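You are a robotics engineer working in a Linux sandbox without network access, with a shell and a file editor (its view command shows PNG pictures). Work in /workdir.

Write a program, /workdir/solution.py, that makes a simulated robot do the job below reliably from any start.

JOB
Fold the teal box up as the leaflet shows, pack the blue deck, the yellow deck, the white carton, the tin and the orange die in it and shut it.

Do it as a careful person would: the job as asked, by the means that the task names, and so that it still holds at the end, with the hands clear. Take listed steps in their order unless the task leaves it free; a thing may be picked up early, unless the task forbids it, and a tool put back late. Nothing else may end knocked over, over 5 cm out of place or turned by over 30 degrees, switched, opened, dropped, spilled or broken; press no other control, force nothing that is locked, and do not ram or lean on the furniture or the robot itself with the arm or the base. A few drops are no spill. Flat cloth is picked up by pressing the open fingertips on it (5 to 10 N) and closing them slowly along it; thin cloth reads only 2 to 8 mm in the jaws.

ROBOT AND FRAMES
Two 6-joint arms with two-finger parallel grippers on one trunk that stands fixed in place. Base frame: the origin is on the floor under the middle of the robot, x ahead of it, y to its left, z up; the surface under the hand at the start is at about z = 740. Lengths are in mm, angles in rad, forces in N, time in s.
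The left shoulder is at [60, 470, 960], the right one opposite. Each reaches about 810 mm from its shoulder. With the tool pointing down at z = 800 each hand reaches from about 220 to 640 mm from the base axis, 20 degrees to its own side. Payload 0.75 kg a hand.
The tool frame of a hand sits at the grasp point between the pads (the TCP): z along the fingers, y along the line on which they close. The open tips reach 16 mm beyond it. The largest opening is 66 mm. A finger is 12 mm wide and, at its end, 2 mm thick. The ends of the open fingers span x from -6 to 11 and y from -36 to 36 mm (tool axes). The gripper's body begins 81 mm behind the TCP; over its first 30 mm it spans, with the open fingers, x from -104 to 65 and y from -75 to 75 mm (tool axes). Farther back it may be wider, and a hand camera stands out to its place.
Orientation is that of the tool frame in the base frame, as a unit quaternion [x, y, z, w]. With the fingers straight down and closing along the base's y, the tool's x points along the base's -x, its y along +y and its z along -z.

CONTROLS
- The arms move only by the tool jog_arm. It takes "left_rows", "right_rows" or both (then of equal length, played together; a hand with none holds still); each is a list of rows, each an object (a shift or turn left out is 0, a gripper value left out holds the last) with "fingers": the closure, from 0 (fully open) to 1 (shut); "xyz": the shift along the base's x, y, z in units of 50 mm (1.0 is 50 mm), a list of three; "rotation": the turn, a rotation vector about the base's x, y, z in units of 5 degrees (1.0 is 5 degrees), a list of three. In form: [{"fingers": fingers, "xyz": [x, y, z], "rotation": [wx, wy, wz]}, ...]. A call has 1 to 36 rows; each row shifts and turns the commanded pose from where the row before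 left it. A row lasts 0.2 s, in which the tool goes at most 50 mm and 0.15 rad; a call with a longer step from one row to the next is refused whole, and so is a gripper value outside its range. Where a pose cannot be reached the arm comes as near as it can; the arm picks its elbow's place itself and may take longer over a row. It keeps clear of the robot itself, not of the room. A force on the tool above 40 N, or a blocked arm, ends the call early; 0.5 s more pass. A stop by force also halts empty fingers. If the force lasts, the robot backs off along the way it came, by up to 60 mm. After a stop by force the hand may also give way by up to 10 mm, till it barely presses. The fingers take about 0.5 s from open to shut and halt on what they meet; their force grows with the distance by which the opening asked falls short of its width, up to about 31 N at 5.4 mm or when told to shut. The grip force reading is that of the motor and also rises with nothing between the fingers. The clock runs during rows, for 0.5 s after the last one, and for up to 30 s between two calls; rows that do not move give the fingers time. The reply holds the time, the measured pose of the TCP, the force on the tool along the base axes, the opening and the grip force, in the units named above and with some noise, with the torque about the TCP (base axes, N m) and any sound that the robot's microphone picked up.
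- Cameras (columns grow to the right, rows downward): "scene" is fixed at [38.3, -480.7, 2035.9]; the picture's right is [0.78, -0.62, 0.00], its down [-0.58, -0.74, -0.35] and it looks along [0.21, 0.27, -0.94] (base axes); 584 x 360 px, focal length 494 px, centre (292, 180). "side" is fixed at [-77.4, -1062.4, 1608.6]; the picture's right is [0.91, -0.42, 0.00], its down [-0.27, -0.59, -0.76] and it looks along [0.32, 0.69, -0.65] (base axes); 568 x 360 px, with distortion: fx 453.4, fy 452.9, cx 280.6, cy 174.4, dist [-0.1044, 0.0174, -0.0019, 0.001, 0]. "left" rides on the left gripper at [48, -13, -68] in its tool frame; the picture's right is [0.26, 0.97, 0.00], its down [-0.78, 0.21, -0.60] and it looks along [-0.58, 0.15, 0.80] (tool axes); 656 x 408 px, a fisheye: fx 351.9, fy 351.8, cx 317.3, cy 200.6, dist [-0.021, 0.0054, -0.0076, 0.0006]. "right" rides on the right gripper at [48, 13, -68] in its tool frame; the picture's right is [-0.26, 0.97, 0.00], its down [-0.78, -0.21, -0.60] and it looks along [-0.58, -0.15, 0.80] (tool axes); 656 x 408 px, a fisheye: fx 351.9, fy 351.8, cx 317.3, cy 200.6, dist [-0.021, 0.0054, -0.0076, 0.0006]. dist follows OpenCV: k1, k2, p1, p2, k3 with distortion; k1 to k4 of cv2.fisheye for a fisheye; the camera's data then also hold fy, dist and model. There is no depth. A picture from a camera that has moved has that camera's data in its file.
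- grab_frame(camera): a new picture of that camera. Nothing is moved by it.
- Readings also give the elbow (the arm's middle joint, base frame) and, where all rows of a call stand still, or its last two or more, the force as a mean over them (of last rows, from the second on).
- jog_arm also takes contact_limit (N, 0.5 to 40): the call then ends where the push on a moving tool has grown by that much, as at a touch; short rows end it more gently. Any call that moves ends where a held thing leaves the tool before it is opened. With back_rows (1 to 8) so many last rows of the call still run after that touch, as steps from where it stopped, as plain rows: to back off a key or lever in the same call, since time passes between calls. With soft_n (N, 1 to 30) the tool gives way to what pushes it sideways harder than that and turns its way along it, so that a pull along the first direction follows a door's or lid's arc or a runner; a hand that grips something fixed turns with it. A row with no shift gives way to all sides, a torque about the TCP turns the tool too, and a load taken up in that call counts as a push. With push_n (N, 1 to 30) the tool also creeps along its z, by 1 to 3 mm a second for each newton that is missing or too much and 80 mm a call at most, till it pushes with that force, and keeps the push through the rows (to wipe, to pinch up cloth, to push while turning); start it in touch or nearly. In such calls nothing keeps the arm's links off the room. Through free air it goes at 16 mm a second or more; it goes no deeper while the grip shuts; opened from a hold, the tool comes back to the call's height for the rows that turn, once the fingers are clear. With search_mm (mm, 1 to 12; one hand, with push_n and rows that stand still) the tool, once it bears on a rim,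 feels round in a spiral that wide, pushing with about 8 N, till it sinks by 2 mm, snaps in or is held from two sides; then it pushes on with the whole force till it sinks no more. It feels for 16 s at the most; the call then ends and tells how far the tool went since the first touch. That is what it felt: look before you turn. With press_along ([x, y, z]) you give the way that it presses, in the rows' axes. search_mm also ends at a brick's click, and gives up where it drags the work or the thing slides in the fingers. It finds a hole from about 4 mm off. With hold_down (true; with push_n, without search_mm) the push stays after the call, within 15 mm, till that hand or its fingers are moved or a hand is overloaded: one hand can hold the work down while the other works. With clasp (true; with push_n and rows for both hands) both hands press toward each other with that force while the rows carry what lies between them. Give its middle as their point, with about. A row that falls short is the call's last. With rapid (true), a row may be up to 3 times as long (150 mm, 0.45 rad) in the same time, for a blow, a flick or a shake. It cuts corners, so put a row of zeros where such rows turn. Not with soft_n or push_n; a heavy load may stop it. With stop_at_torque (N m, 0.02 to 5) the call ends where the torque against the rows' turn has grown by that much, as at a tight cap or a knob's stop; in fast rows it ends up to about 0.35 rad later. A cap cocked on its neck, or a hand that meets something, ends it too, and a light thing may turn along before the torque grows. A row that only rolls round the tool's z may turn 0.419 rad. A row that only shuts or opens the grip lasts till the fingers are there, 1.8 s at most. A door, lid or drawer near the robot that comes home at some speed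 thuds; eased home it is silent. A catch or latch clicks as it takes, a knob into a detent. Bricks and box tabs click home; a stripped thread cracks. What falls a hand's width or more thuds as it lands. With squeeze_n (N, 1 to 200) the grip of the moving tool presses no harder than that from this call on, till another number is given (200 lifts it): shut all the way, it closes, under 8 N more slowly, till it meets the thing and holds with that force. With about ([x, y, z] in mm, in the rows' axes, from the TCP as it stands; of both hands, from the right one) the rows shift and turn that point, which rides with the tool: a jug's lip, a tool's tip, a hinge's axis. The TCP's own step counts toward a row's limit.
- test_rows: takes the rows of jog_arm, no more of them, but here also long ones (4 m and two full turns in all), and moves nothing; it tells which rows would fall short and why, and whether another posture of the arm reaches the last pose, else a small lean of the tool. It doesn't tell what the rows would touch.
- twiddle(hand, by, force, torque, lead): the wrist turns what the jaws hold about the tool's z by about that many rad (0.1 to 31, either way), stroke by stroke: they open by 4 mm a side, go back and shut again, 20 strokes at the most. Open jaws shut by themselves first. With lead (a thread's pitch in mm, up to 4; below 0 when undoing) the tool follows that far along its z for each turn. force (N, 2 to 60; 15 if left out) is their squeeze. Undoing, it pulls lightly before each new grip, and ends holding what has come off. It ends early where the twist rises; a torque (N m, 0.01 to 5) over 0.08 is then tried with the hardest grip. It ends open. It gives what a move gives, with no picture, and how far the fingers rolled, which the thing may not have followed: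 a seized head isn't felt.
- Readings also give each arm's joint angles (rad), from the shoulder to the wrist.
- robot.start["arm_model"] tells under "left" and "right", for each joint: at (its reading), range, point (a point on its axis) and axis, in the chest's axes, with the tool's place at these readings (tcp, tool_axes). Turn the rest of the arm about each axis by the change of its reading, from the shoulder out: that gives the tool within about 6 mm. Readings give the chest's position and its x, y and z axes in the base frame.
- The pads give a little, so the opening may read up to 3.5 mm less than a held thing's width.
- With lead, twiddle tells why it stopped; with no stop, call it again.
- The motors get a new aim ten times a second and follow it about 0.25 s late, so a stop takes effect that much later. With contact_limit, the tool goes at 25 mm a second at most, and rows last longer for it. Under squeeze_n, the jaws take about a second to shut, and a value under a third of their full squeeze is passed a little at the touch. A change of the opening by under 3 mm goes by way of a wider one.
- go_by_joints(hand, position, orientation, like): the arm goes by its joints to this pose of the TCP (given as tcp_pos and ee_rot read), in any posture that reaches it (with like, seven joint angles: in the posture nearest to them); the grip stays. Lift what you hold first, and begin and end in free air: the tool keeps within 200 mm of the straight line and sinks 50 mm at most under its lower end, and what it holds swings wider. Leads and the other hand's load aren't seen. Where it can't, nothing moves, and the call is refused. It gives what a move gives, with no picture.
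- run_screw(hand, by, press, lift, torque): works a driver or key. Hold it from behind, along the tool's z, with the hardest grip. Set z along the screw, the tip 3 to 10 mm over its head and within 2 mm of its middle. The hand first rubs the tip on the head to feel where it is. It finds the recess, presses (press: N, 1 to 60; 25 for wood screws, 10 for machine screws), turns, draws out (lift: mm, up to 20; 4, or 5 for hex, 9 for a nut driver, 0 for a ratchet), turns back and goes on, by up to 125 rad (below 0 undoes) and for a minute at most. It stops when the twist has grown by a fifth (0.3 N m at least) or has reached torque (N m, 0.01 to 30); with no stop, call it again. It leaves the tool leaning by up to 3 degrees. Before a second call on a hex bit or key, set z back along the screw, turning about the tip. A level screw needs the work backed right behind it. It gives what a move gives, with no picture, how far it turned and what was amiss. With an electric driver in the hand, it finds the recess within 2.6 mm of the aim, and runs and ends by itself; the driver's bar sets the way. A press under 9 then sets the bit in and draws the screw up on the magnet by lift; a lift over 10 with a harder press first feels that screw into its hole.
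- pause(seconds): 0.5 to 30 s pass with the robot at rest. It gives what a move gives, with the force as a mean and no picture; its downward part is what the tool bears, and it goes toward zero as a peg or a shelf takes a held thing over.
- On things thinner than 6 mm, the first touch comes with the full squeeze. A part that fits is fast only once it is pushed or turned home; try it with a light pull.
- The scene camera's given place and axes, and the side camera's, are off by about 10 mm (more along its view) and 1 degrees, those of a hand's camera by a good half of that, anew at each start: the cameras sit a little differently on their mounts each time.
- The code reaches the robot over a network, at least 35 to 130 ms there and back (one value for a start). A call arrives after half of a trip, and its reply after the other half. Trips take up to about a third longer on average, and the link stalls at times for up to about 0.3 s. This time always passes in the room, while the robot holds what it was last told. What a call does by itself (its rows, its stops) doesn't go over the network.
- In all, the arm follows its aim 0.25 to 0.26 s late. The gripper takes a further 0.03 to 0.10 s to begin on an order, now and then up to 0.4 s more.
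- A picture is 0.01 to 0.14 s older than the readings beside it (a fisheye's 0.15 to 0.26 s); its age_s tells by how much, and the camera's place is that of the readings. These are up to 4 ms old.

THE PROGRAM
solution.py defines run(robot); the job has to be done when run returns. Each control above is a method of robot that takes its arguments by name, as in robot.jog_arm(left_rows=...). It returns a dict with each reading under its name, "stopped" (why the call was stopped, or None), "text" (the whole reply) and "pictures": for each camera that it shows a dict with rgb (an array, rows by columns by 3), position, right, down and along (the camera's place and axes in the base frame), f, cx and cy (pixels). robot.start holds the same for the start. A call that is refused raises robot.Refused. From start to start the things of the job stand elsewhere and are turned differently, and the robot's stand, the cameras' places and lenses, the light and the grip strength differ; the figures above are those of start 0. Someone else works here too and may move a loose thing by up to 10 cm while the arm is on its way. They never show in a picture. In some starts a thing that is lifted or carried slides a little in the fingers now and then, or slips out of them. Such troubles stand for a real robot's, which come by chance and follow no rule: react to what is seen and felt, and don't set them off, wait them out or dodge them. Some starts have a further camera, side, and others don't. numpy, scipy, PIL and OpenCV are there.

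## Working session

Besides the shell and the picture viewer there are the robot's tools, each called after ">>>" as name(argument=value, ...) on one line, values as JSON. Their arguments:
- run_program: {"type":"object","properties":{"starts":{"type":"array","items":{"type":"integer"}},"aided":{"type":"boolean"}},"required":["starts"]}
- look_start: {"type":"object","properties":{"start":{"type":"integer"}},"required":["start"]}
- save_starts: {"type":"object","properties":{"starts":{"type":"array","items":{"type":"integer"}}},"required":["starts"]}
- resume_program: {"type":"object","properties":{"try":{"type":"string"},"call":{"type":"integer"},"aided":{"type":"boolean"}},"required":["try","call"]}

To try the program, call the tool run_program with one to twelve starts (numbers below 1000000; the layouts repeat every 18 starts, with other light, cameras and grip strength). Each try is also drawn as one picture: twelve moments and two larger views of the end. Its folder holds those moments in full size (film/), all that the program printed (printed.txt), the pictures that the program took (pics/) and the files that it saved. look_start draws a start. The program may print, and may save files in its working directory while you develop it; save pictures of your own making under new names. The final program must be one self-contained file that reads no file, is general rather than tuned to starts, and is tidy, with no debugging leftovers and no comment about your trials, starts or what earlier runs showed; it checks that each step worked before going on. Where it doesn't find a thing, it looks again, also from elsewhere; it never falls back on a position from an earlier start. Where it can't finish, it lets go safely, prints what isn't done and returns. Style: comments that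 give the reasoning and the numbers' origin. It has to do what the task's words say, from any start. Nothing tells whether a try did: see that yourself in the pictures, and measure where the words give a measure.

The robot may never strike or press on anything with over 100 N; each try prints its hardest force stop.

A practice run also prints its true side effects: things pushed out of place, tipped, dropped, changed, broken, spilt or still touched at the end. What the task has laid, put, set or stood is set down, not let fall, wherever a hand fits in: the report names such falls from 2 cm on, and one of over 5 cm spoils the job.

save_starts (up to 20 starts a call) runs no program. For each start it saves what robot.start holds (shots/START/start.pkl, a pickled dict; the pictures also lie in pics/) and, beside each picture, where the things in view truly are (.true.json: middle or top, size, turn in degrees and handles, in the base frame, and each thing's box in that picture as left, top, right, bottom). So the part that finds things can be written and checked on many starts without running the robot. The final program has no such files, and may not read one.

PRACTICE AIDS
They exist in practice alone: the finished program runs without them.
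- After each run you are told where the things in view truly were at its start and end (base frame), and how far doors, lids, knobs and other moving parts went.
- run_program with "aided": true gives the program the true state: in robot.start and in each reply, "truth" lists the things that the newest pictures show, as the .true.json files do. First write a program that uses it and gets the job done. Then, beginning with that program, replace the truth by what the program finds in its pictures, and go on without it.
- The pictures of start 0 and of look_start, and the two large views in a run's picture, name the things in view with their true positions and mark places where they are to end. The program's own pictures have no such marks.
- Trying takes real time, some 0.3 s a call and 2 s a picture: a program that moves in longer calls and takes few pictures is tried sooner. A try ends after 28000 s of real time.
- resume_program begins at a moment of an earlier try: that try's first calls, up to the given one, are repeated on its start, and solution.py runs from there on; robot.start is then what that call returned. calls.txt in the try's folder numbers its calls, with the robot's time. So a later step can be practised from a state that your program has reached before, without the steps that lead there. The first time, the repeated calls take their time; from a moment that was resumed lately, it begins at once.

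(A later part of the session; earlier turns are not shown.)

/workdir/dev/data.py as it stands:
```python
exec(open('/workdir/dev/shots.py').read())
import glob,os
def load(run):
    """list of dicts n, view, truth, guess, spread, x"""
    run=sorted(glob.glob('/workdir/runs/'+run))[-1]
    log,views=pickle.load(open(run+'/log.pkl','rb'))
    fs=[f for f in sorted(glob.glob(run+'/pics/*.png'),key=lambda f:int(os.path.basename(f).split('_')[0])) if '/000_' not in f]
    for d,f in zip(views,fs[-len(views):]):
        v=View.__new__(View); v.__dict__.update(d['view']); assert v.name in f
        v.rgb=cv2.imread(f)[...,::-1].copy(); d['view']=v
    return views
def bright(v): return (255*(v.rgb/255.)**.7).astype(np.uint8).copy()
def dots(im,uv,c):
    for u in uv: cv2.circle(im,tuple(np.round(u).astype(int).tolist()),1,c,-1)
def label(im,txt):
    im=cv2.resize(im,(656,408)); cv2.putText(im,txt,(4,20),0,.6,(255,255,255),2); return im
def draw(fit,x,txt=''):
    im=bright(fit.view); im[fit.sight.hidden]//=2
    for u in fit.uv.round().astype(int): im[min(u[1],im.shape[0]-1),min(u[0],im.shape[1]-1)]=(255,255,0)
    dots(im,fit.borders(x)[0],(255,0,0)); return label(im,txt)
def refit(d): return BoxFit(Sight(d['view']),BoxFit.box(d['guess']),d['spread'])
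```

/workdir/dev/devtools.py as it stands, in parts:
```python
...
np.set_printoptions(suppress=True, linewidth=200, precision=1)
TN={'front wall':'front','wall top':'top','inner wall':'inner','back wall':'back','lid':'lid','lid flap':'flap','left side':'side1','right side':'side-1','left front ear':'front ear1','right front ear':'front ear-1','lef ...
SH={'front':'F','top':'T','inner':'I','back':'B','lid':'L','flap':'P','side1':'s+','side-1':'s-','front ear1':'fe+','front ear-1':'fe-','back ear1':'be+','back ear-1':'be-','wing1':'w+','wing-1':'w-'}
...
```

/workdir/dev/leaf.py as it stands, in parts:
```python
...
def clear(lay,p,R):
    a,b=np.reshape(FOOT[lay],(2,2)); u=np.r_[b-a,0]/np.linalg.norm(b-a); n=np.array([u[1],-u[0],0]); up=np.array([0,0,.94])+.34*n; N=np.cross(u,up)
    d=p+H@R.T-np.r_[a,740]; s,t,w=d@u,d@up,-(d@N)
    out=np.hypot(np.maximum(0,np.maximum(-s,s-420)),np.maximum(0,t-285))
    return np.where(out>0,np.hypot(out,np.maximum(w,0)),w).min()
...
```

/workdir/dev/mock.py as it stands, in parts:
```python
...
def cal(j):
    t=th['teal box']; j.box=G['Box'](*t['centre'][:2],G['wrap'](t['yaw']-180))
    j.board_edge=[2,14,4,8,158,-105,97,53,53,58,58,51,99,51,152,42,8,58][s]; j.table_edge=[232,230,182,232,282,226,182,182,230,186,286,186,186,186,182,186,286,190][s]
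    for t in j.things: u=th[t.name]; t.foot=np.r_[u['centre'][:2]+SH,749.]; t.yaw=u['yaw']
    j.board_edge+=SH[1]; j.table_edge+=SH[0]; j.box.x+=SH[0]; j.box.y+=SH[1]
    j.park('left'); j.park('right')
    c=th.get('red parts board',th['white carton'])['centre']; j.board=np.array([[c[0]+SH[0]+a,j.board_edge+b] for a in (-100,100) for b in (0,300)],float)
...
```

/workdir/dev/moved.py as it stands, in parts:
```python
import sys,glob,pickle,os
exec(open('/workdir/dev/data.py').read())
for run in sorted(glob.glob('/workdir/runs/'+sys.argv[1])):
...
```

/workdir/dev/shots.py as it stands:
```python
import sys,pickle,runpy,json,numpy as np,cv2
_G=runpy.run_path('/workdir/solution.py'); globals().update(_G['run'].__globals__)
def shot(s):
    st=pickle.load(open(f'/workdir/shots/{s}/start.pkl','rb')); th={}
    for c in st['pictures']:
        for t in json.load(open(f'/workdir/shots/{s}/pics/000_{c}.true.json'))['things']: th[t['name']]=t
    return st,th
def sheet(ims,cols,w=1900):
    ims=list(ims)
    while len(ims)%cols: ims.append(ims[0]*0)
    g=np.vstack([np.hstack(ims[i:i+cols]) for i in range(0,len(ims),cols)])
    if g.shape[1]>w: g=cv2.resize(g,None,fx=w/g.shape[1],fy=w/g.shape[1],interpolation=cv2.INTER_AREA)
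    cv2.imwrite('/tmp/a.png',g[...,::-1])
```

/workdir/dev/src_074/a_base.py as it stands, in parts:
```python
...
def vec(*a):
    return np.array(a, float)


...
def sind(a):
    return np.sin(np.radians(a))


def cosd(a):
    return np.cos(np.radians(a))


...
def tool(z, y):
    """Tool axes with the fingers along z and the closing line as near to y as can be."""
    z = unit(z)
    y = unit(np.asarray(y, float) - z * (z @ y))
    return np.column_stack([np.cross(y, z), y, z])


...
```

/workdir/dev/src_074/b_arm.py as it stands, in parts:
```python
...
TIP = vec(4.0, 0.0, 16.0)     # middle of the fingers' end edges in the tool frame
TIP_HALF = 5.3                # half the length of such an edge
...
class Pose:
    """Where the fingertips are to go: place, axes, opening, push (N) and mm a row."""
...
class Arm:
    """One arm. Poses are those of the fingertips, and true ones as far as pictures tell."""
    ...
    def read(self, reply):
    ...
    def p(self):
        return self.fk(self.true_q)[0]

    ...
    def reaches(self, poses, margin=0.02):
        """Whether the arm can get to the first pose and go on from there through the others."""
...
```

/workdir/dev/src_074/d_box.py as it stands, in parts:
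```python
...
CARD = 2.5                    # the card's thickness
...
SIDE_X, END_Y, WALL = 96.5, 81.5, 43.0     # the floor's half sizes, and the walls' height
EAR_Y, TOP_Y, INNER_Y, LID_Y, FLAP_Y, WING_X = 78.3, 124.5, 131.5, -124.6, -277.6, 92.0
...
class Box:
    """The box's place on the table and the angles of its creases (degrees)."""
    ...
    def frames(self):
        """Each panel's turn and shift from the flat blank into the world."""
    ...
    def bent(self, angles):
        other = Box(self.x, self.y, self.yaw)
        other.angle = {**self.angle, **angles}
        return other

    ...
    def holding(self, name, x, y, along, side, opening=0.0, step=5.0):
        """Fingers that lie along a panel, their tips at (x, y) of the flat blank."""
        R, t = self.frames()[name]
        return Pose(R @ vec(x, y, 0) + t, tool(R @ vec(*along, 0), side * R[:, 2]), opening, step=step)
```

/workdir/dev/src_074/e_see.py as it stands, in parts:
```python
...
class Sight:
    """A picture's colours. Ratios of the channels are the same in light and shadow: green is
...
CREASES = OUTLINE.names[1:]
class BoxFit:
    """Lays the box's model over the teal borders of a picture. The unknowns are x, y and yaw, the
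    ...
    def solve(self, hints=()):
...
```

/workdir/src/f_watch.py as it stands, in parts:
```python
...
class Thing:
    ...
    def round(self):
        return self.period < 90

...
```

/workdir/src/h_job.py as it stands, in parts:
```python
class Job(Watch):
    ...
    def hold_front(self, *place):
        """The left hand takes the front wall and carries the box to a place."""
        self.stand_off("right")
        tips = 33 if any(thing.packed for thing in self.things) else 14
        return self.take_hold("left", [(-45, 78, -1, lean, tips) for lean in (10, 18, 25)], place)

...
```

```bash
cd /workdir; cat > /tmp/t_w.py <<'EOF'
exec(open('/workdir/dev/shots.py').read())
sys.path.insert(0,'/workdir/dev'); from leaf import clear
st,_=shot(6); arm=Arm('right',st)
def c(poses,lay=6): return min(clear(lay,p.p-p.R@TIP,p.R) for p in poses)
s=1;name='wing1'
for x,y in ((405,-100),(360,-100),(345,-100),(345,-125)):
    box=Box(x,y,0).bent({'back':38,'lid':11}); back,lid=38,11
    way = [(0, back, lid), (35, (back + 70) / 2, lid), (70, 72, 12), (95, 87, 5), (130, 66, 8), (100, 55, 10), (68, 47, 11)]
    def pose(side, slant, angles, out=0.0, opening=0.0, step=5.0):
        along = vec(-s * sind(slant), cosd(slant))
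        return box.bent(dict(zip((name, "back", "lid"), angles))).holding(name, *(vec(s * (WING_X + 22), LID_Y - 113) - out * along), along, side, opening, step)
    print(x,y,[(side,slant,int(c(w)),'ok' if arm.reaches(w,.08) else 'tight' if arm.reaches(w,.02) else '-') for slant in (20,14,8,0) for side in (1,-1) for w in [[pose(side,slant,way[0],50)]+[pose(side,slant,w) for w in way]]])
    R,t=box.frames()['lid']
    def p2(side,tilt,span,back=0,gap=0,out=0):
        across, outward = R @ vec(s * sind(tilt), 0, cosd(tilt)), R @ vec(s * cosd(tilt), 0, -sind(tilt))
        along = cosd(11) * R[:, 1] - sind(11) * outward
        corner = R @ vec(s * (WING_X - 33), LID_Y - 105 - back, -CARD / 2) + t
        return Pose(corner + (TIP_HALF + out) * outward + (span / 2 - gap) * across, tool(along, side * across))
    print('  crease',[(k,int(c(w)),arm.reaches(w,.08),arm.reaches(w,.02)) for k in (1,-1) for w in [[p2(k,45,66,100,3,10),p2(k,45,66,0,3,10)]+[p2(k,a,40) for a in (45,30,15,0)]]])
print('ears')
for x,y,yaw in ((385,-187,5),(416,-159,-13),(365,-187,5)):
  for end in (1,-1):
    box=Box(x,y,yaw); name=f"{'front' if end > 0 else 'back'} ear1"
    def pose(side,angle,up=17): return box.bent({name: angle, "side1": np.interp(angle, (30, 90), (89, 82))}).holding(name,SIDE_X+up,end*(EAR_Y+32),(-1,0),side)
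    print(x,end,[(k,int(c(w)),arm.reaches(w,.08),arm.reaches(w,.02)) for k in (1,-1) for w in [[pose(k,a) for a in np.linspace(0,140,7)]]])
EOF
python3 /tmp/t_w.py
```

```text
405 -100 [(1, 20, -64, 'tight'), (-1, 20, -25, 'tight'), (1, 14, -56, 'ok'), (-1, 14, -2, 'ok'), (1, 8, -34, 'ok'), (-1, 8, 7, 'ok'), (1, 0, -19, 'ok'), (-1, 0, 15, 'ok')]
  crease [(1, -5, True, True), (-1, 8, False, False)]
360 -100 [(1, 20, -22, 'ok'), (-1, 20, 16, 'ok'), (1, 14, -13, 'ok'), (-1, 14, 24, 'ok'), (1, 8, 7, 'ok'), (-1, 8, 34, 'ok'), (1, 0, 22, 'ok'), (-1, 0, 47, 'ok')]
  crease [(1, 32, True, True), (-1, 51, False, False)]
345 -100 [(1, 20, -8, 'ok'), (-1, 20, 30, 'ok'), (1, 14, 1, 'ok'), (-1, 14, 38, 'ok'), (1, 8, 14, 'ok'), (-1, 8, 47, 'ok'), (1, 0, 33, 'ok'), (-1, 0, 61, 'ok')]
  crease [(1, 46, True, True), (-1, 65, False, False)]
345 -125 [(1, 20, 0, 'ok'), (-1, 20, 38, 'ok'), (1, 14, 9, 'ok'), (-1, 14, 48, 'ok'), (1, 8, 20, 'ok'), (-1, 8, 58, 'ok'), (1, 0, 38, 'ok'), (-1, 0, 71, 'ok')]
  crease [(1, 50, True, True), (-1, 69, False, False)]
ears
385 1 [(1, 47, False, False), (-1, 23, True, True)]
385 -1 [(1, -3, True, True), (-1, 4, False, False)]
416 1 [(1, -16, False, False), (-1, -26, False, False)]
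416 -1 [(1, -7, True, True), (-1, 15, False, False)]
365 1 [(1, 66, False, False), (-1, 41, True, True)]
365 -1 [(1, 15, True, True), (-1, 23, False, False)]
```

```bash
cd /workdir; cat > /tmp/t_d.py <<'EOF'
exec(open('/workdir/dev/data.py').read())
k=[6+CREASES.index(c) for c in ('front','top','inner')]
for d in load('075_start401')[-5:]:
    f=refit(d).solve(); print(d['n'],f.x[k].round(),f.doubt[k].round(1))
# views of the front wall from other runs, with all three creases in doubt
for d in load('075_start960'):
    if 'guess' in d and 170<d['n']<215:
        sp=d['spread'].copy(); sp[k]=25; g=d['guess'].copy()
        f=BoxFit(Sight(d['view']),BoxFit.box(g),sp).solve(); print(d['n'],d['view'].name,f.x[k].round(),f.doubt[k].round(1),[round(d['truth'].get('teal box '+n,{}).get('now',-99)) for n in ('front wall','wall top','inner wall')])
EOF
python3 /tmp/t_d.py; sed -n 258,319p src/h_job.py
```

```text
    def raise_front(self):
        rig, left = self.rig, self.left
        end = self.front_place()
        grip = self.hold_side((max(395, self.table_edge + 112), min(self.board_edge - 215, -165), 0), end)

        def outer(u, z, tilt=-40, opening=OPEN, step=5, lean=0):
            return self.front_cut(lean=lean).pose(u, z, tilt, opening, 1, step=step)
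        self.approach("left", lambda: outer(100, 90, step=30))
        grip.hold(32)
        rig.go("left", [outer(100, 70, step=30), outer(100, 18, step=12)], within=2.5)
        rig.move("left", [outer(88, 8), outer(70, 7)])
        grip.wall = 78
        grip.hold(push=15, step=3)
        rig.move("left", [outer(70 * cosd(a), 70 * sind(a)) for a in (10, 25, 40, 55, 70)])
        self.note("left")
        grip.hold(push=4)
        self.box = grip.box = self.box.moved(*end)
        rig.play({"left": left.plan([outer(8, 72, opening=40, step=6, lean=10)]), "right": self.right.plan([grip.pose(push=4, step=6)])})
        grip.wall = 89
        grip.hold(push=20)
        self.expect({"front": (72, 9), "top": (12, 8), "inner": (0, 3), "front ear1": (85, 5), "front ear-1": (88, 5)})
        self.see("left", (6, 2.5))
        rig.move("left", [outer(-3.5 - 30 * sind(a), 47 + 30 * cosd(a), -40 + a / 9, 32, 3, 10) for a in (0, 20, 40, 60, 80, 90)], rest=8)
        self.note("left")
        rig.move("left", [outer(-20, 75, -32, 32, lean=10), outer(35, 105, -30, 20, 15, 10), outer(70, 110, -30, OPEN, 15, 10)])
        self.expect({"front": (51, 20), "top": (34, 12), "inner": (2, 4), "front ear1": (82, 5), "front ear-1": (86, 5)})
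        if not self.see("left"):
            self.survey("left")

    def roll_over(self):
        rig, cut, clicks = self.rig, self.front_cut(-52, 10), self.rig.clicks

        def inner(u, z, tilt, opening, down=0, inward=0, step=4):
            return cut.pose(u, z, tilt, opening, -1, push=down, inward=inward, step=step)
        if self.box.angle["inner"] < 30:
            rig.go("left", [inner(70, 95, -25, 0, step=10), inner(65, 52, -25, 0, step=10)])
            rig.move("left", [inner(73 * cosd(a), 73 * sind(a), t, o) for a, t, o in ((50, -25, 0), (62, -30, 0), (75, -38, 28), (90, -44, 56))])
            rig.move("left", [inner(-24, 69, -46, 60, inward=2)])
        else:
            front = self.box.angle["front"]
            rig.go("left", [cut.pose(WALL * cosd(front) + 9, z, -42, 62, 1, step=15) for z in (70, max(14, WALL * sind(front) - 14))])
            rig.move("left", [cut.pose(2 + 25 * cosd(a), 25 * sind(a), -42, 62, 1, inward=2, step=4) for a in (35, 55, 75, 88)])
        rig.move("left", [inner(-35, 55, -42, 56, 5)], squeeze_n=25)
        rig.move("left", [inner(u, z, tilt, (2.5 - u) / cosd(tilt), down, step=3)
                          for u, z, tilt, down in ((-37, 38, -24, 8), (-32, 25, -10, 7), (-27, 14, -2, 7), (-26, 3, 0, 10))], rest=2)
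        for _ in range(3):
            rig.move("left", [inner(-26, 3, 0, 28, 4), inner(-17, 3, 0, 18, 2, step=2), inner(-8, 6, 0, 9, step=1.5), inner(-5, 9, 0, 3, step=1)], rest=3, squeeze_n=200)
            self.note("left")
            if self.left.opening < 13:
                break
            rig.move("left", [inner(-29, 10, 0, 31), inner(-29, 3, 0, 31, 10, step=2)], rest=2)
        for k, squeeze in enumerate((6, 6, 8, 4.5, 10)):
            if rig.clicks < clicks + 2 and self.left.opening < 13:
                if k:
                    rig.move("left", [inner(-10, 4, 0, 13, step=1), inner(-10, 13, 0, 13, step=2), inner(-5, 13, 0, 3, step=1)], rest=3, squeeze_n=200)
                rig.move("left", [inner(-5, 9, 0, 3)] * 3 + [inner(-5, 3, 0, 3, 10 + 1.5 * squeeze, step=0.5)], rest=3, squeeze_n=squeeze)
                self.note("left")
        rig.move("left", [cut.pose(-3.5, 6, 0, 30)] * 2, squeeze_n=200)
        self.check_front()

    def check_front(self):
        cut = self.front_cut(-52, 10)Traceback (most recent call last):
  File "/tmp/t_d.py", line 4, in <module>
    f=refit(d).solve(); print(d['n'],f.x[k].round(),f.doubt[k].round(1))
      ~~~~~^^^
  File "<string>", line 21, in refit
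KeyError: 'guess'
```

```bash
cd /workdir; ls; wc -l src/*; cat build.sh; cat exp/all.py
```

```text
__pycache__
build.sh
dev
exp
pics
runs
shots
solution.py
src
start0
   129 src/a_base.py
   220 src/b_arm.py
   136 src/c_rig.py
    96 src/d_box.py
   368 src/e_see.py
   206 src/f_watch.py
   248 src/g_fold.py
   715 src/h_job.py
  2118 total
#!/bin/bash
cd /workdir; cat src/[a-y]_*.py dev/devtools.py "$1" > solution.py; python3 -m py_compile solution.py

ALL=('calibrate','make_room','side_walls','ears','front_wall','back_ears','raise_lid','wings','flap','set_down','pack','shut','finish')
def run(robot):
    steps(begin(robot),*ALL)
```

```bash
cd /workdir; cat src/h_job.py
```

```text
class Job(Watch):
    """The steps of the leaflet, the packing and the shutting."""

    grip = load = board_home = None

    def release(self):
        """Sets the box down, if a hand still holds it, and lets go of it."""
        grip, self.grip = self.grip, None
        if grip:
            if grip.holds:
                self.rig.move(grip.hand, [grip.pose()])
            let_go(self.rig, grip.hand, 75, 44)

    def withdraw(self):
        """Sets down what is held, and takes both hands off the work."""
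        if self.load:
            hand, self.load = self.load, None
            arm = self.rig.arms[hand]
            with suppress(Failed):
                self.rig.move(hand, [Pose((*arm.p[:2], TABLE + 10), arm.R, step=4)], loaded=True, contact_limit=8)
        for hand, arm in self.rig.arms.items():
            if arm.p[2] < TABLE + 220 and not (self.grip and self.grip.hand == hand):
                back_off(self.rig, hand)
        with suppress(Failed):
            self.release()

    def attempt(self, step, creases):
        """Does a step. Where it fails, the hands let go, the box is measured afresh with the
        creases that the step works on in doubt, and the step goes on from what is seen."""
        for tries in range(3):
            try:
                if tries and creases:
                    self.stand_off("left")
                    self.expect({name: (self.box.angle[name], 25) for name in creases})
                    self.survey("right", (0, -60, 30), (40, 15))
                return step()
            except (Failed, self.rig.robot.Refused) as trouble:
                dbg('RETRY', trouble, '\n')
                reason = trouble
                self.withdraw()
        raise Failed(reason)

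    def shove(self, hand, start, end, z):
        """Pushes something away from the hand's side with both open fingertips, from their
        leading edge at start to end."""
        ahead = -SIDE[hand] * EY
        ways = [[Pose(vec(*p, TABLE + z + up + TIP_HALF * sind(lean)) - TIP_HALF * ahead, tool(sind(lean) * ahead - cosd(lean) * EZ, k * EX), OPEN,
                      -6 * EZ * (z + up == 0), step)
                 for p, up, step in ((start, 70, 30), (start, 6, 12), (start, 0, 2), (end, 0, 6), (end - 15 * ahead[:2], 4, 8), (end - 15 * ahead[:2], 70, 20))]
                for lean in (15, 25, 35, 45) for k in (1, -1)]
        way = first(self.rig.arms[hand], ((w, w) for w in ways))
        self.go(hand, way[:2], within=1.5)
        self.rig.move(hand, way[2:])

    def make_room(self):
        for _ in range(3):
            if self.board_edge < -15:
                middle = self.board.mean(0)
                self.board_home = middle if self.board_home is None else self.board_home
                self.shove("right", vec(middle[0], self.board_edge - 20), vec(middle[0] - 10, 32), 0)
                self.map_table()

    def put_board_back(self):
        for _ in range(0 if self.board_home is None else 3):
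            self.map_board()
            shift = self.board_home - self.board.mean(0)
            if np.linalg.norm(shift) < 25:
                return
            front = self.box.at(0, END_Y)[:2]
            if front[1] > self.board_edge + shift[1] - 10:
                self.shove("left", front + (0, 20), vec(front[0], self.board_edge + shift[1] - 20), 22)
                self.box = self.box.moved(self.box.x, self.board_edge + shift[1] - 20 - END_Y, self.box.yaw)
                self.survey("left")
            far = self.board[np.argsort(self.board[:, 1])[2:]].mean(0)
            self.shove("left", far + (0, 20), far + shift, 0)

    def blank_y(self):
        return min(self.board_edge - 215, -175)

    def slide(self, x, y):
        """Drags the flat blank under the open fingertips."""
        def way():
            def ways():
                for lean in (0, 15, 25, 35):
                    for outward, camera in (((1, 0), (0, -1)), ((0, 1), (-1, 0))):
                        far = vec(x, y) + 12 * unit(vec(x, y) - self.box.place[:2])
                        start, end = (Section(box, 0, -40, outward, camera, lean) for box in (self.box, self.box.moved(*far, self.box.yaw)))
                        poses = [start.pose(0, 70, 0, OPEN, step=30), start.pose(0, 10, 0, OPEN, step=12),
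                                 start.pose(0, CARD, 0, OPEN, push=12, step=1.5), end.pose(0, CARD, 0, OPEN, push=12, step=6)]
                        yield poses, poses
            return first(self.right, ways())
        self.approach("right", lambda: way()[0])
        poses = way()
        self.rig.go("right", poses[:2], within=2)
        self.rig.move("right", poses[2:3], rest=2)
        self.rig.move("right", poses[3:], rest=3)
        let_go(self.rig, "right", 70)
        self.box = self.box.moved(x, y, self.box.yaw)
        self.survey("right")

    def lay_out(self):
        for _ in range(3):
            if np.linalg.norm((self.box.at(SIDE_X, 0) - self.right.shoulder)[:2]) > 520:
                self.slide(368, min(self.box.y, self.blank_y() - 5))

    def lever_cut(self, s):
        def ways():
            for lean in (0, 12, 20):
                for y in (-10, -30, 15, -45, 40):
                    for camera in (-1, 1):
                        cut = Section(self.box, s * SIDE_X, y, (s, 0), (0, camera), -camera * lean)
                        yield cut, [cut.pose(54, 70, -4, OPEN, 1), cut.pose(54, -8, -4, OPEN, 1),
                                    cut.pose(-34, 0, 38, 30, -1), cut.pose(-34, 0, 38, 12, -1)]
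        return first(self.right, ways())

    def lever(self, s, firm):
        name = f"side{s}"
        rest, lever = self.box.angle[name], Lever(self.rig, "right", self.lever_cut(s), WALL)
        try:
            if rest < 10 and firm:
                dbg('firm')
                lever.wrench(29 + 3 * s)
            elif rest < 19:
                lever.prise(rest)
            else:
                lever.turn_over(rest)
        except Slipped:
            dbg('slipped')
        let_go(self.rig, "right", 70)
        self.expect({name: (rest + (5 if rest < 10 and firm else 20 if rest < 19 else 35), 20)})
        if not self.see("right", (12, 3)):
            self.survey("right")

    def roll_wall(self, s, place):
        rig, name = self.rig, f"side{s}"
        start = max(self.box.angle[name], 75)

        def arc(grip, angles, opening=0.0, box=None):
            return [grip.cut(box).holding(a, 17, opening, 1) for a in angles]
        grips = [Grip(rig, "right", self.box, s * SIDE_X, y, camera, -camera * lean)
                 for lean in (0, 15, 25) for y in (-10, -35) for camera in (-1, 1)]
        grip = first(self.right, ((g, [g.cut().holding(start, 75)] + arc(g, (start, 90)) + arc(g, (90, 143), box=Box(*place))) for g in grips))
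        self.go("right", [grip.cut().holding(start, 70, 50, step=30), grip.cut().holding(start, 17, 50, 1, 12)], within=2.5)
        rig.move("right", arc(grip, [start]), rest=3, squeeze_n=200)
        if grip.holds:
            grip.carry(*place)
            rig.move("right", arc(grip, (100, 115, 130, 143)), rest=22)
            rig.move("right", arc(grip, (125, 105, 88)))
        let_go(rig, "right", 70, 46)
        self.box = grip.box
        self.expect({name: (80, 20)})
        self.survey("right", moved=(12, 4))

    def side_wall(self, s, place):
        name = f"side{s}"
        self.approach("right", lambda: self.lever_cut(s).pose(WALL + 5, 70, -4, OPEN, 1, step=30))
        for k in range(14):
            if self.box.angle[name] < 50:
                if self.box.x < 335:
                    self.slide(368, self.box.y)
                    self.approach("right", lambda: self.lever_cut(s).pose(WALL + 5, 70, -4, OPEN, 1, step=30))
                self.lever(s, firm=k % 2 == (s < 0))
            else:
                self.roll_wall(s, place)
                if self.box.angle[name] > 70 and self.box.off(Box(*place)) < 40:
                    return
        raise Failed("a side wall would not stay up")

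    def side_walls(self):
        self.lay_out()
        self.side_wall(1, (max(397, self.table_edge + 155), self.blank_y(), 0))
        self.side_wall(-1, (382, self.blank_y(), 0))

    def roll_ear(self, s, end, latched):
        rig, box, name = self.rig, self.box, f"{'front' if end > 0 else 'back'} ear{s}"
        most, r, low = (160, 38, 20) if latched else (140, 32, 17)

        def pose(side, angle, up=low, opening=0.0, step=5.0):
            wall = 89 if latched else np.interp(angle, (30, 90), (89, 82))
            return box.bent({name: angle, f"side{s}": wall}).holding(
                name, s * (SIDE_X + up), end * (EAR_Y + r), (-s, 0), side, opening, step)
        now = box.angle[name]
        angles = np.linspace(now, most, 7)
        side = first(self.right, ((k, [pose(k, a) for a in angles]) for k in (1, -1)))
        self.go("right", [pose(side, now, 70, 40), pose(side, now, low, 40, 12)], within=2)
        rig.move("right", [pose(side, now)], rest=3, squeeze_n=200)
        rig.move("right", [pose(side, a, step=5 if a < 115 else 0.8) for a in angles], rest=15)
        self.note("right")
        free = 0.58 * most
        rig.move("right", [pose(side, 110), pose(side, free), *[pose(side, free, opening=30)] * 2, pose(side, free, 70, 30, 15)])
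        self.expect({name: (max(now, 55), 20)})
        self.survey("right", (s * 30, end * 30, 20), (4, 2) if latched else (20, 8))

    def square(self, x):
        """Sets the loose box straight, by a side wall."""
        self.take_hold("right", [(s * SIDE_X, -10, camera, -camera * lean) for lean in (0, 15, 25, 35)
                                 for s in (1, -1) for camera in (-1, 1)], (x, self.blank_y(), 0))
        self.release()
        self.survey("right", moved=(12, 4))

    def ear(self, s, end, least, latched=False):
        name = f"{'front' if end > 0 else 'back'} ear{s}"
        for _ in range(4):
            if self.box.angle[name] < least:
                try:
                    self.roll_ear(s, end, latched)
                except OutOfReach:
                    if latched:
                        raise
                    self.square(395 - 12 * s)
        if self.box.angle[name] < least - 12:
            raise Failed("an ear would not stay folded")

    def ears(self):
        self.ear(1, 1, 62)
        ears = [(1, -1), (-1, -1), (-1, 1)]
        while ears:
            # The loose box turns along with an ear, so the next one is to turn it back.
            ears.sort(key=lambda ear: ear[0] * ear[1] * self.box.yaw)
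            self.ear(*ears.pop(0), 62)

    def take_hold(self, hand, spots, place, later=lambda grip: []):
        """Pinches a wall at the first of these spots from which the later poses are in reach too,
        and carries the box to a place."""
        for _ in range(3):
            if not self.grip:
                grips = (Grip(self.rig, hand, self.box, *spot) for spot in spots)
                self.grip = first(self.rig.arms[hand], ((g, [g.pose(60), g.pose(), g.pose(box=Box(*place)), *later(g)]) for g in grips))
                self.grip.take()
            if self.grip.holds:
                self.grip.carry(*place)
                self.box = self.box.moved(*place)
            if self.grip.holds:
                return self.grip
            self.release()
            self.survey(hand)
        raise Failed("the box can't be held")

    def hold_side(self, *places):
        """The right hand takes the near side wall and carries the box to the first of these places."""
        return self.take_hold("right", [(-SIDE_X, -30, 1, lean) for lean in (-34, -38, -30, -15)], places[0],
                              lambda grip: [grip.cut(Box(*place)).holding(78, 13) for place in places])

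    def hold_front(self, *place):
        """The left hand takes the front wall and carries the box to a place."""
        self.stand_off("right")
        tips = 33 if any(thing.packed for thing in self.things) else 14
        return self.take_hold("left", [(-45, 78, -1, lean, tips) for lean in (10, 18, 25)], place)

    def front_place(self):
        return 388, min(self.board_edge - 122, -100), 0

    def front_cut(self, x=-55, lean=0):
        return Section(self.box, x, END_Y, (0, 1), (-1, 0), lean)

    def raise_front(self):
        rig, left = self.rig, self.left
        end = self.front_place()
        grip = self.hold_side((max(395, self.table_edge + 112), min(self.board_edge - 215, -165), 0), end)

        def outer(u, z, tilt=-40, opening=OPEN, step=5, lean=0):
            return self.front_cut(lean=lean).pose(u, z, tilt, opening, 1, step=step)
        self.approach("left", lambda: outer(100, 90, step=30))
        grip.hold(32)
        rig.go("left", [outer(100, 70, step=30), outer(100, 18, step=12)], within=2.5)
        rig.move("left", [outer(88, 8), outer(70, 7)])
        grip.wall = 78
        grip.hold(push=15, step=3)
        rig.move("left", [outer(70 * cosd(a), 70 * sind(a)) for a in (10, 25, 40, 55, 70)])
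        self.note("left")
        grip.hold(push=4)
        self.box = grip.box = self.box.moved(*end)
        rig.play({"left": left.plan([outer(8, 72, opening=40, step=6, lean=10)]), "right": self.right.plan([grip.pose(push=4, step=6)])})
        grip.wall = 89
        grip.hold(push=20)
        self.expect({"front": (72, 9), "top": (12, 8), "inner": (0, 3), "front ear1": (85, 5), "front ear-1": (88, 5)})
        self.see("left", (6, 2.5))
        rig.move("left", [outer(-3.5 - 30 * sind(a), 47 + 30 * cosd(a), -40 + a / 9, 32, 3, 10) for a in (0, 20, 40, 60, 80, 90)], rest=8)
        self.note("left")
        rig.move("left", [outer(-20, 75, -32, 32, lean=10), outer(35, 105, -30, 20, 15, 10), outer(70, 110, -30, OPEN, 15, 10)])
        self.expect({"front": (51, 20), "top": (34, 12), "inner": (2, 4), "front ear1": (82, 5), "front ear-1": (86, 5)})
        if not self.see("left"):
            self.survey("left")

    def roll_over(self):
        rig, cut, clicks = self.rig, self.front_cut(-52, 10), self.rig.clicks

        def inner(u, z, tilt, opening, down=0, inward=0, step=4):
            return cut.pose(u, z, tilt, opening, -1, push=down, inward=inward, step=step)
        if self.box.angle["inner"] < 30:
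            rig.go("left", [inner(70, 95, -25, 0, step=10), inner(65, 52, -25, 0, step=10)])
            rig.move("left", [inner(73 * cosd(a), 73 * sind(a), t, o) for a, t, o in ((50, -25, 0), (62, -30, 0), (75, -38, 28), (90, -44, 56))])
            rig.move("left", [inner(-24, 69, -46, 60, inward=2)])
        else:
            front = self.box.angle["front"]
            rig.go("left", [cut.pose(WALL * cosd(front) + 9, z, -42, 62, 1, step=15) for z in (70, max(14, WALL * sind(front) - 14))])
            rig.move("left", [cut.pose(2 + 25 * cosd(a), 25 * sind(a), -42, 62, 1, inward=2, step=4) for a in (35, 55, 75, 88)])
        rig.move("left", [inner(-35, 55, -42, 56, 5)], squeeze_n=25)
        rig.move("left", [inner(u, z, tilt, (2.5 - u) / cosd(tilt), down, step=3)
                          for u, z, tilt, down in ((-37, 38, -24, 8), (-32, 25, -10, 7), (-27, 14, -2, 7), (-26, 3, 0, 10))], rest=2)
< truncated lines 303-432 >
...=15)
        self.note("right")
        rig.move("right", [pose(*k, w) for w in way[5:]] + [pose(*k, way[-1], 0, 30)] * 2 + [pose(*k, way[-1], 60, 30, 15)])
        self.expect({name: (55, 22), "back": (38, 5), "lid": (11, 4), "flap": (0, 4)})
        self.survey_lid(s * 40)

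    def crease_wing(self, s, spot):
        rig, name = self.rig, f"wing{s}"
        R, t = self.box.frames()["lid"]
        rest = self.box.angle[name]

        def pose(side, tilt, span, ask=None, back=0.0, gap=0.0, step=3.0, out=0.0):
            across, outward = R @ vec(s * sind(tilt), 0, cosd(tilt)), R @ vec(s * cosd(tilt), 0, -sind(tilt))
            along = cosd(11) * R[:, 1] - sind(11) * outward
            corner = R @ vec(s * (WING_X - 33), LID_Y - 105 - back, -CARD / 2) + t
            return Pose(corner + (TIP_HALF + out) * outward + (span / 2 - gap) * across, tool(along, side * across),
                        span if ask is None else ask, step=step)

        def span(tilt):
            # The wing's edge stays on the same spot of the pad, so far from its inboard side.
            return 33 * sind(tilt) + np.sqrt(36 ** 2 - (33 * cosd(tilt) - spot) ** 2) + CARD / 2
        edge = vec(33 + 36 * cosd(rest), 36 * sind(rest))
        start = np.degrees(np.arctan2(*edge) - np.arcsin(spot / np.linalg.norm(edge)))
        tilts = np.linspace(start, 0, 6)
        gap = (OPEN - span(start)) / 2
        ways = {k: [pose(k, start, OPEN, None, b, gap - 3, step, 10) for b, step in ((100, 30), (0, 12))] for k in (1, -1)}
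        side = first(self.right, ((k, way + [pose(k, a, 40) for a in tilts]) for k, way in ways.items()))
        self.go("right", ways[side], within=2)
        rig.move("right", [pose(side, start, OPEN, gap=gap), pose(side, start, span(start), 14)], rest=4, squeeze_n=14)
        dbg('crease', spot, '%.0f/%.0f' % (self.right.opening, span(start)))
        rig.move("right", [pose(side, a, span(a), 14) for a in tilts[1:]])
        dbg('%.0f/%.0f' % (self.right.opening, span(0)))
        rig.move("right", [pose(side, 0, 15, 14)], rest=10, squeeze_n=200)
        self.note("right")
        rig.move("right", [pose(side, 0, 56, gap=5), pose(side, 0, 56, None, 100, 5, 15)])
        self.expect({name: (85, 12), "back": (self.box.angle["back"], 4), "lid": (self.box.angle["lid"], 4)})
        self.survey_lid(s * 40)

    def wings(self):
        self.hold_for_lid()
        for s in (1, -1):
            for shift in (0, 0, -2, 2, -3.5, 3.5):
                angle = self.box.angle[f"wing{s}"]
                if angle < 55:
                    self.roll_wing(s)
                elif angle < 82:
                    self.crease_wing(s, 8.5 + 1.7 * s + shift)
            if self.box.angle[f"wing{s}"] < 77:
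                raise Failed("a wing of the lid would not stay folded")

    def roll_flap(self):
        rig, box = self.rig, self.box

        def pose(side, low, angle, back=0.0, opening=0.0):
            bent = box.bent({"back": box.angle["back"] - low, "flap": angle})
            return bent.holding("flap", 0, FLAP_Y - 12 - back, (0, 1), side, opening, 6)
        low, now = box.angle["back"] + box.angle["lid"] - 30, box.angle["flap"]
        way = [(0, now), (low / 2, max(now, 30)), (low, 70), (low, 105)]
        side = first(self.right, ((k, [pose(k, *w) for w in way]) for k in (1, -1)))
        self.go("right", [pose(side, 0, now, 60, 50), pose(side, 0, now, 0, 50)], within=2)
        rig.move("right", [pose(side, 0, now)], rest=3, squeeze_n=200)
        rig.move("right", [pose(side, *w) for w in way], rest=10)
        self.note("right")
        rig.move("right", [pose(side, low, 65), pose(side, 0, 58), *[pose(side, 0, 58, 0, 30)] * 2, pose(side, 0, 58, 60, 30)])
        self.expect({"flap": (45, 20), "back": (32, 5), "lid": (13, 4)})
        self.survey_lid()

    def flap(self):
        self.hold_for_lid()
        for _ in range(3):
            self.roll_flap()
            if self.box.angle["flap"] > 42:
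                return
        raise Failed("the tuck flap would not stay folded")

    def set_down(self):
        """Sets the open box beside the board, where both hands reach into it, unless it is there."""
        place = max(350, self.table_edge + 60), min(self.board_edge - 102, -60), 0
        for _ in range(3):
            if not self.grip and (self.box.off(Box(*place)) < 35 or self.gape < 45):
                return
            self.hold_front(*place)
            self.release()
            self.survey("left", moved=(10, 3))
        raise Failed("the box can't be set beside the board")

    def carrying(self, thing, hand, lean, yaw, y, slide):
        """Poses that take a thing from its place to y in the line of its slot."""
        box, x, side = self.box, thing.slot[0], SIDE[hand]
        R = tool(-EZ, side * EX) @ turn(EY, -lean)
        held = vec(0, side * min(lean, thing.size[1] - 25) / 3, thing.size[2] - 13) + 6 * R[:, 2] * [1, 1, 0]

        def pose(place, yaw, opening=None, step=20.0, push=0):
            return Pose(place + turn(EZ, yaw) @ held, turn(EZ, yaw) @ R, opening, -push * EZ, step)
        over, entry = vec(*thing.foot[:2], TABLE + WALL + 12), min(y + slide, 24)
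        return [pose(over + 15 * EZ, yaw, OPEN), pose(thing.foot, yaw, min(thing.size[0] + 22, OPEN), 10),
                pose(over, yaw, step=12), pose(box.at(x, entry, WALL + 12), box.yaw),
                pose(box.at(x, entry, 36), box.yaw, step=8), pose(box.at(x, y + slide, 28), box.yaw, step=5),
                pose(box.at(x, y + slide, CARD + 3), box.yaw, step=8),
                pose(box.at(x, y, CARD + 2), box.yaw, step=4), pose(box.at(x, y, CARD), box.yaw, step=2, push=3),
                pose(box.at(x, y, WALL + 22), box.yaw, OPEN)]

    def transfer(self, thing):
        """A hand and its way of taking a thing to its slot, or else to the front half of the box,
        which both hands reach. It leans about the line on which it closes."""
        for y, slide in ((thing.slot[1], thing.slide), (22, 0)):
            for margin, lean, (hand, side) in product((0.04, 0.015), (0, 12, 20, 26, 31, 36), SIDE.items()):
                for yaw in sorted(thing.yaws(), key=lambda a: abs(wrap(a - self.box.yaw - 25 * side))):
                    if self.rig.arms[hand].reaches(self.carrying(thing, hand, lean, yaw, y, slide), margin):
                        return hand, lean, yaw, y, slide
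        raise Failed(f"no hand can take the {thing.name} to the box")

    def stow(self, thing):
        rig, (hand, lean, yaw, y, slide) = self.rig, self.transfer(thing)
        arm, before = rig.arms[hand], thing.foot
        self.stand_off("right" if hand == "left" else "left")
        self.go(hand, self.carrying(thing, hand, lean, yaw, y, slide)[:1])
        self.sight = Sight(rig.look(hand))
        if not self.locate(thing, 130):
            self.stand_off("right")
            return self.hunt(thing)
        turned = 0 if thing.round else wrap(thing.yaw - yaw, thing.period)
        plan = hand, lean, yaw + turned, y, slide
        way = self.carrying(thing, *plan)
        take = way[1]
        if self.stowed(thing, 9) or np.linalg.norm(thing.foot - before) > 15 or abs(turned) > 20 or not arm.reaches(way, 0):
            return
        dbg(*plan[:2])
        rig.go(hand, [Pose(take.p + up * EZ, take.R, take.opening, step=step) for up, step in ((50, 30), (30, 10))], within=2)
        rig.move(hand, [take])
        rig.move(hand, [Pose(take.p, take.R, 0)], rest=3, squeeze_n=200)
        dbg('w%.0f' % arm.opening)

        def holds():
            return abs(arm.opening - thing.size[0] + 2) < 6 or 'MOCK' in globals()
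        self.load = hand
        if holds():
            rig.move(hand, self.carrying(thing, *plan)[2:4], loaded=True)
        if holds():
            arm.settle()
            self.see(hand)
            way = self.carrying(thing, *plan)
            rig.move(hand, way[3:-1], loaded=True, rest=2)
            thing.foot, thing.yaw = self.box.at(thing.slot[0], y, CARD), self.box.yaw
        self.load = None
        p, R, wide = arm.p, arm.R, min(arm.opening + 8, OPEN)
        top = arm.fk(arm.raised(arm.true_q, TABLE + 90))[0]
        rig.move(hand, [Pose(p, R, wide, step=2)] * 3 + [Pose((p + top) / 2, R, step=10), Pose(top, R, OPEN)])
        self.see(hand)
        if not self.locate(thing, 130, expected=True):
            self.stand_off("right")
            self.hunt(thing)

    def stowed(self, thing, within):
        return (np.abs(self.box.local(thing.foot)[:2] - thing.slot).max() < within
                and (thing.round or abs(wrap(thing.yaw - self.box.yaw, thing.period)) < 2 * within))

    def pack(self):
        for thing in self.things:
            for _ in range(8):
                if not thing.packed:
                    self.set_down()
                    self.stow(thing)
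                    thing.packed = self.stowed(thing, 9)
            thing.packed = thing.packed or self.stowed(thing, 15)
            if not thing.packed:
                raise Failed(f"the {thing.name} is not in its place in the box")

    def prop_lid(self):
        """The right hand's lower finger brings the back wall upright, and its upper one brings the
        lid half down. Gives that hand's poses, by the place of its upper fingertip."""
        rig, pinned = self.rig, self.gape > 45
        self.stand_off("right")
        if pinned:
            self.pin((0.2, -0.8, -1), look=True)
        back = Section(self.box, -30, -END_Y, (0, -1), (-1, 0))

        def behind(u, z, opening=60, tilt=-45, step=8, inward=0):
            return back.pose(u, z, tilt, opening, -1, step=step, inward=inward)
        self.go("right", [behind(215, 170, 0, -48, 30), behind(205, 70, 0, -48, 20)])
        rig.move("right", [behind(150 * cosd(a), 150 * sind(a), 0, -48) for a in (25, 40, 55, 70, 88)])
        rig.move("right", [behind(-3, 105, step=5), behind(-6, 68, step=5), behind(-40, 72, step=3)])
        if pinned:
            rig.move("left", [Pose(self.left.p + 5 * EZ, self.left.R, step=4), self.front_cut(-30, 8).pose(45, 80, -42, 0, step=15)])
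        self.expect({"back": (91, 1), "lid": (max(50, 89 - self.gape), 8), "flap": (self.box.angle["flap"], 6)},
                    {"lid": 80}, {"lid": 20})
        return behind

    def tuck_flap(self, behind):
        rig, left, front = self.rig, self.left, self.front_cut(-30, 8)
        gape, rest = self.gape, self.box.angle["flap"]
        hinge = vec(-2 * END_Y - WALL * cosd(self.box.angle["back"]), WALL + CARD / 2)

        def on_flap(most, angle, gap=0.0, push=0, step=4, opening=28):
            """The lower fingertip on the flap's outer face, with the lid open by so much at most."""
            lid = min(gape, most)
            down = vec(cosd(lid - angle), sind(lid - angle))
            u, z = hinge + 153 * vec(cosd(lid), sind(lid)) + 21 * down + (gap + CARD / 2) * vec(-down[1], down[0])
            return front.pose(u, z, -42, opening, 1, push=push, step=step)

        def both(inward, *poses):
            for pose in poses:
                pose.push -= inward * front.out
            rig.play({"left": left.plan(poses), "right": self.right.plan([behind(-40, 72, inward=inward)])})
        rig.go("left", [on_flap(gape, rest, 35, step=20, opening=38), on_flap(gape, rest, 8, step=10, opening=38)], within=2)
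        both(2, on_flap(gape, rest, -1, 2, 2))
        both(7, on_flap(min(gape - 2, 38), rest + 15, 0, 5, 2))
        both(11, on_flap(28, 92, 0, 4, 3))
        both(15, on_flap(19, 120, 0, 3, 3))
        self.note("left")
        both(15, on_flap(14, 120, 0, 2, 2))
        both(12, front.pose(-18, 52, -22, 38, 1, push=4, step=2))
        self.note("left")
        if front.tip(left, 1)[1] < 72:
            both(4, front.pose(-11, 50, -8, 38, 1, push=6, step=2))
            both(3, front.pose(-1, 51, 0, 42, 1, push=5, step=2), front.pose(-1, 45, 0, 42, 1, push=8, step=1))
            self.note("left")
            both(0, front.pose(-4, 60, 0, 42, 1))
        else:
            both(0, on_flap(30, 90, 10, opening=OPEN), on_flap(gape, rest, 35, step=10, opening=OPEN))
        rig.move("left", [front.pose(50, 130, -30, OPEN, step=15)], rest=10)

    def tuck(self):
        behind = self.prop_lid()
        for _ in range(3):
            self.approach("left", lambda: self.front_cut(-30, 8).pose(70, 120, -50, OPEN, step=15))
            if self.gape > 60 or self.box.angle["flap"] < 15:
                break
            self.tuck_flap(behind)
            self.check_lid()
            if self.gape < 7.5:
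                break
        self.rig.move("right", [behind(-25, 90), behind(60, 170, tilt=-35, step=20)], rest=5)
        self.check_lid()

    @property
    def gape(self):
        """How far the lid stands open, in degrees."""
        return 180 - self.box.angle["back"] - self.box.angle["lid"]

    def check_lid(self):
        self.expect({"back": (88, 6), "lid": (88, 14), "flap": (87, 8), "wing1": (93, 3), "wing-1": (93, 3)},
                    *({"back": back, "lid": lid, "flap": flap} for back, lid, flap in ((82, 58, 66), (48, 24, 56), (50, 52, 56), (50, 55, -20))))
        self.survey("left", moved=(6, 2))

    def press_lid(self):
        front = self.front_cut(-30, 8)
        self.go("left", [front.pose(-22, z, -10, 0, step=s) for z, s in ((120, 30), (88, 10))], within=3)
        self.rig.move("left", [front.pose(-18, 46, -10, 0, push=10, step=3)], rest=3, contact_limit=16)
        self.rig.move("left", [front.pose(-18, 110, -10, OPEN, step=15)], rest=10)
        self.check_lid()

    def shut(self):
        for _ in range(4):
            if self.gape > 7.5:
                self.set_down()
                self.tuck()
            elif self.gape > 3:
                self.press_lid()
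        if self.gape > 5:
            raise Failed("the lid would not stay shut")

    def finish(self):
        self.put_board_back()
        self.park("left")
        self.park("right")


SIDES, LID = ("side1", "side-1"), ("back", "lid", "flap")
EARS = [f"{end} ear{s}" for end in ("front", "back") for s in (1, -1)]
# Each step, the creases that it works on, and what it does in words.
STEPS = [(Job.calibrate, (), "find the blank"),
         (Job.make_room, (), "make room for the blank"),
         (Job.side_walls, SIDES, "fold the side walls up"),
         (Job.ears, EARS, "fold the ears in"),
         (Job.front_wall, ("front", "top", "inner"), "roll the front wall over"),
         (Job.back_ears, EARS[2:], "set the back ears square"),
         (Job.raise_lid, LID, "raise the back wall and the lid"),
         (Job.wings, (*LID, "wing1", "wing-1"), "fold the lid's wings"),
         (Job.flap, LID, "fold the tuck flap"),
         (Job.set_down, LID, "set the box beside the board"),
         (Job.pack, LID, "pack the things"),
         (Job.shut, LID, "shut the lid"),
         (Job.finish, (), "put the board back and take the hands away")]
```

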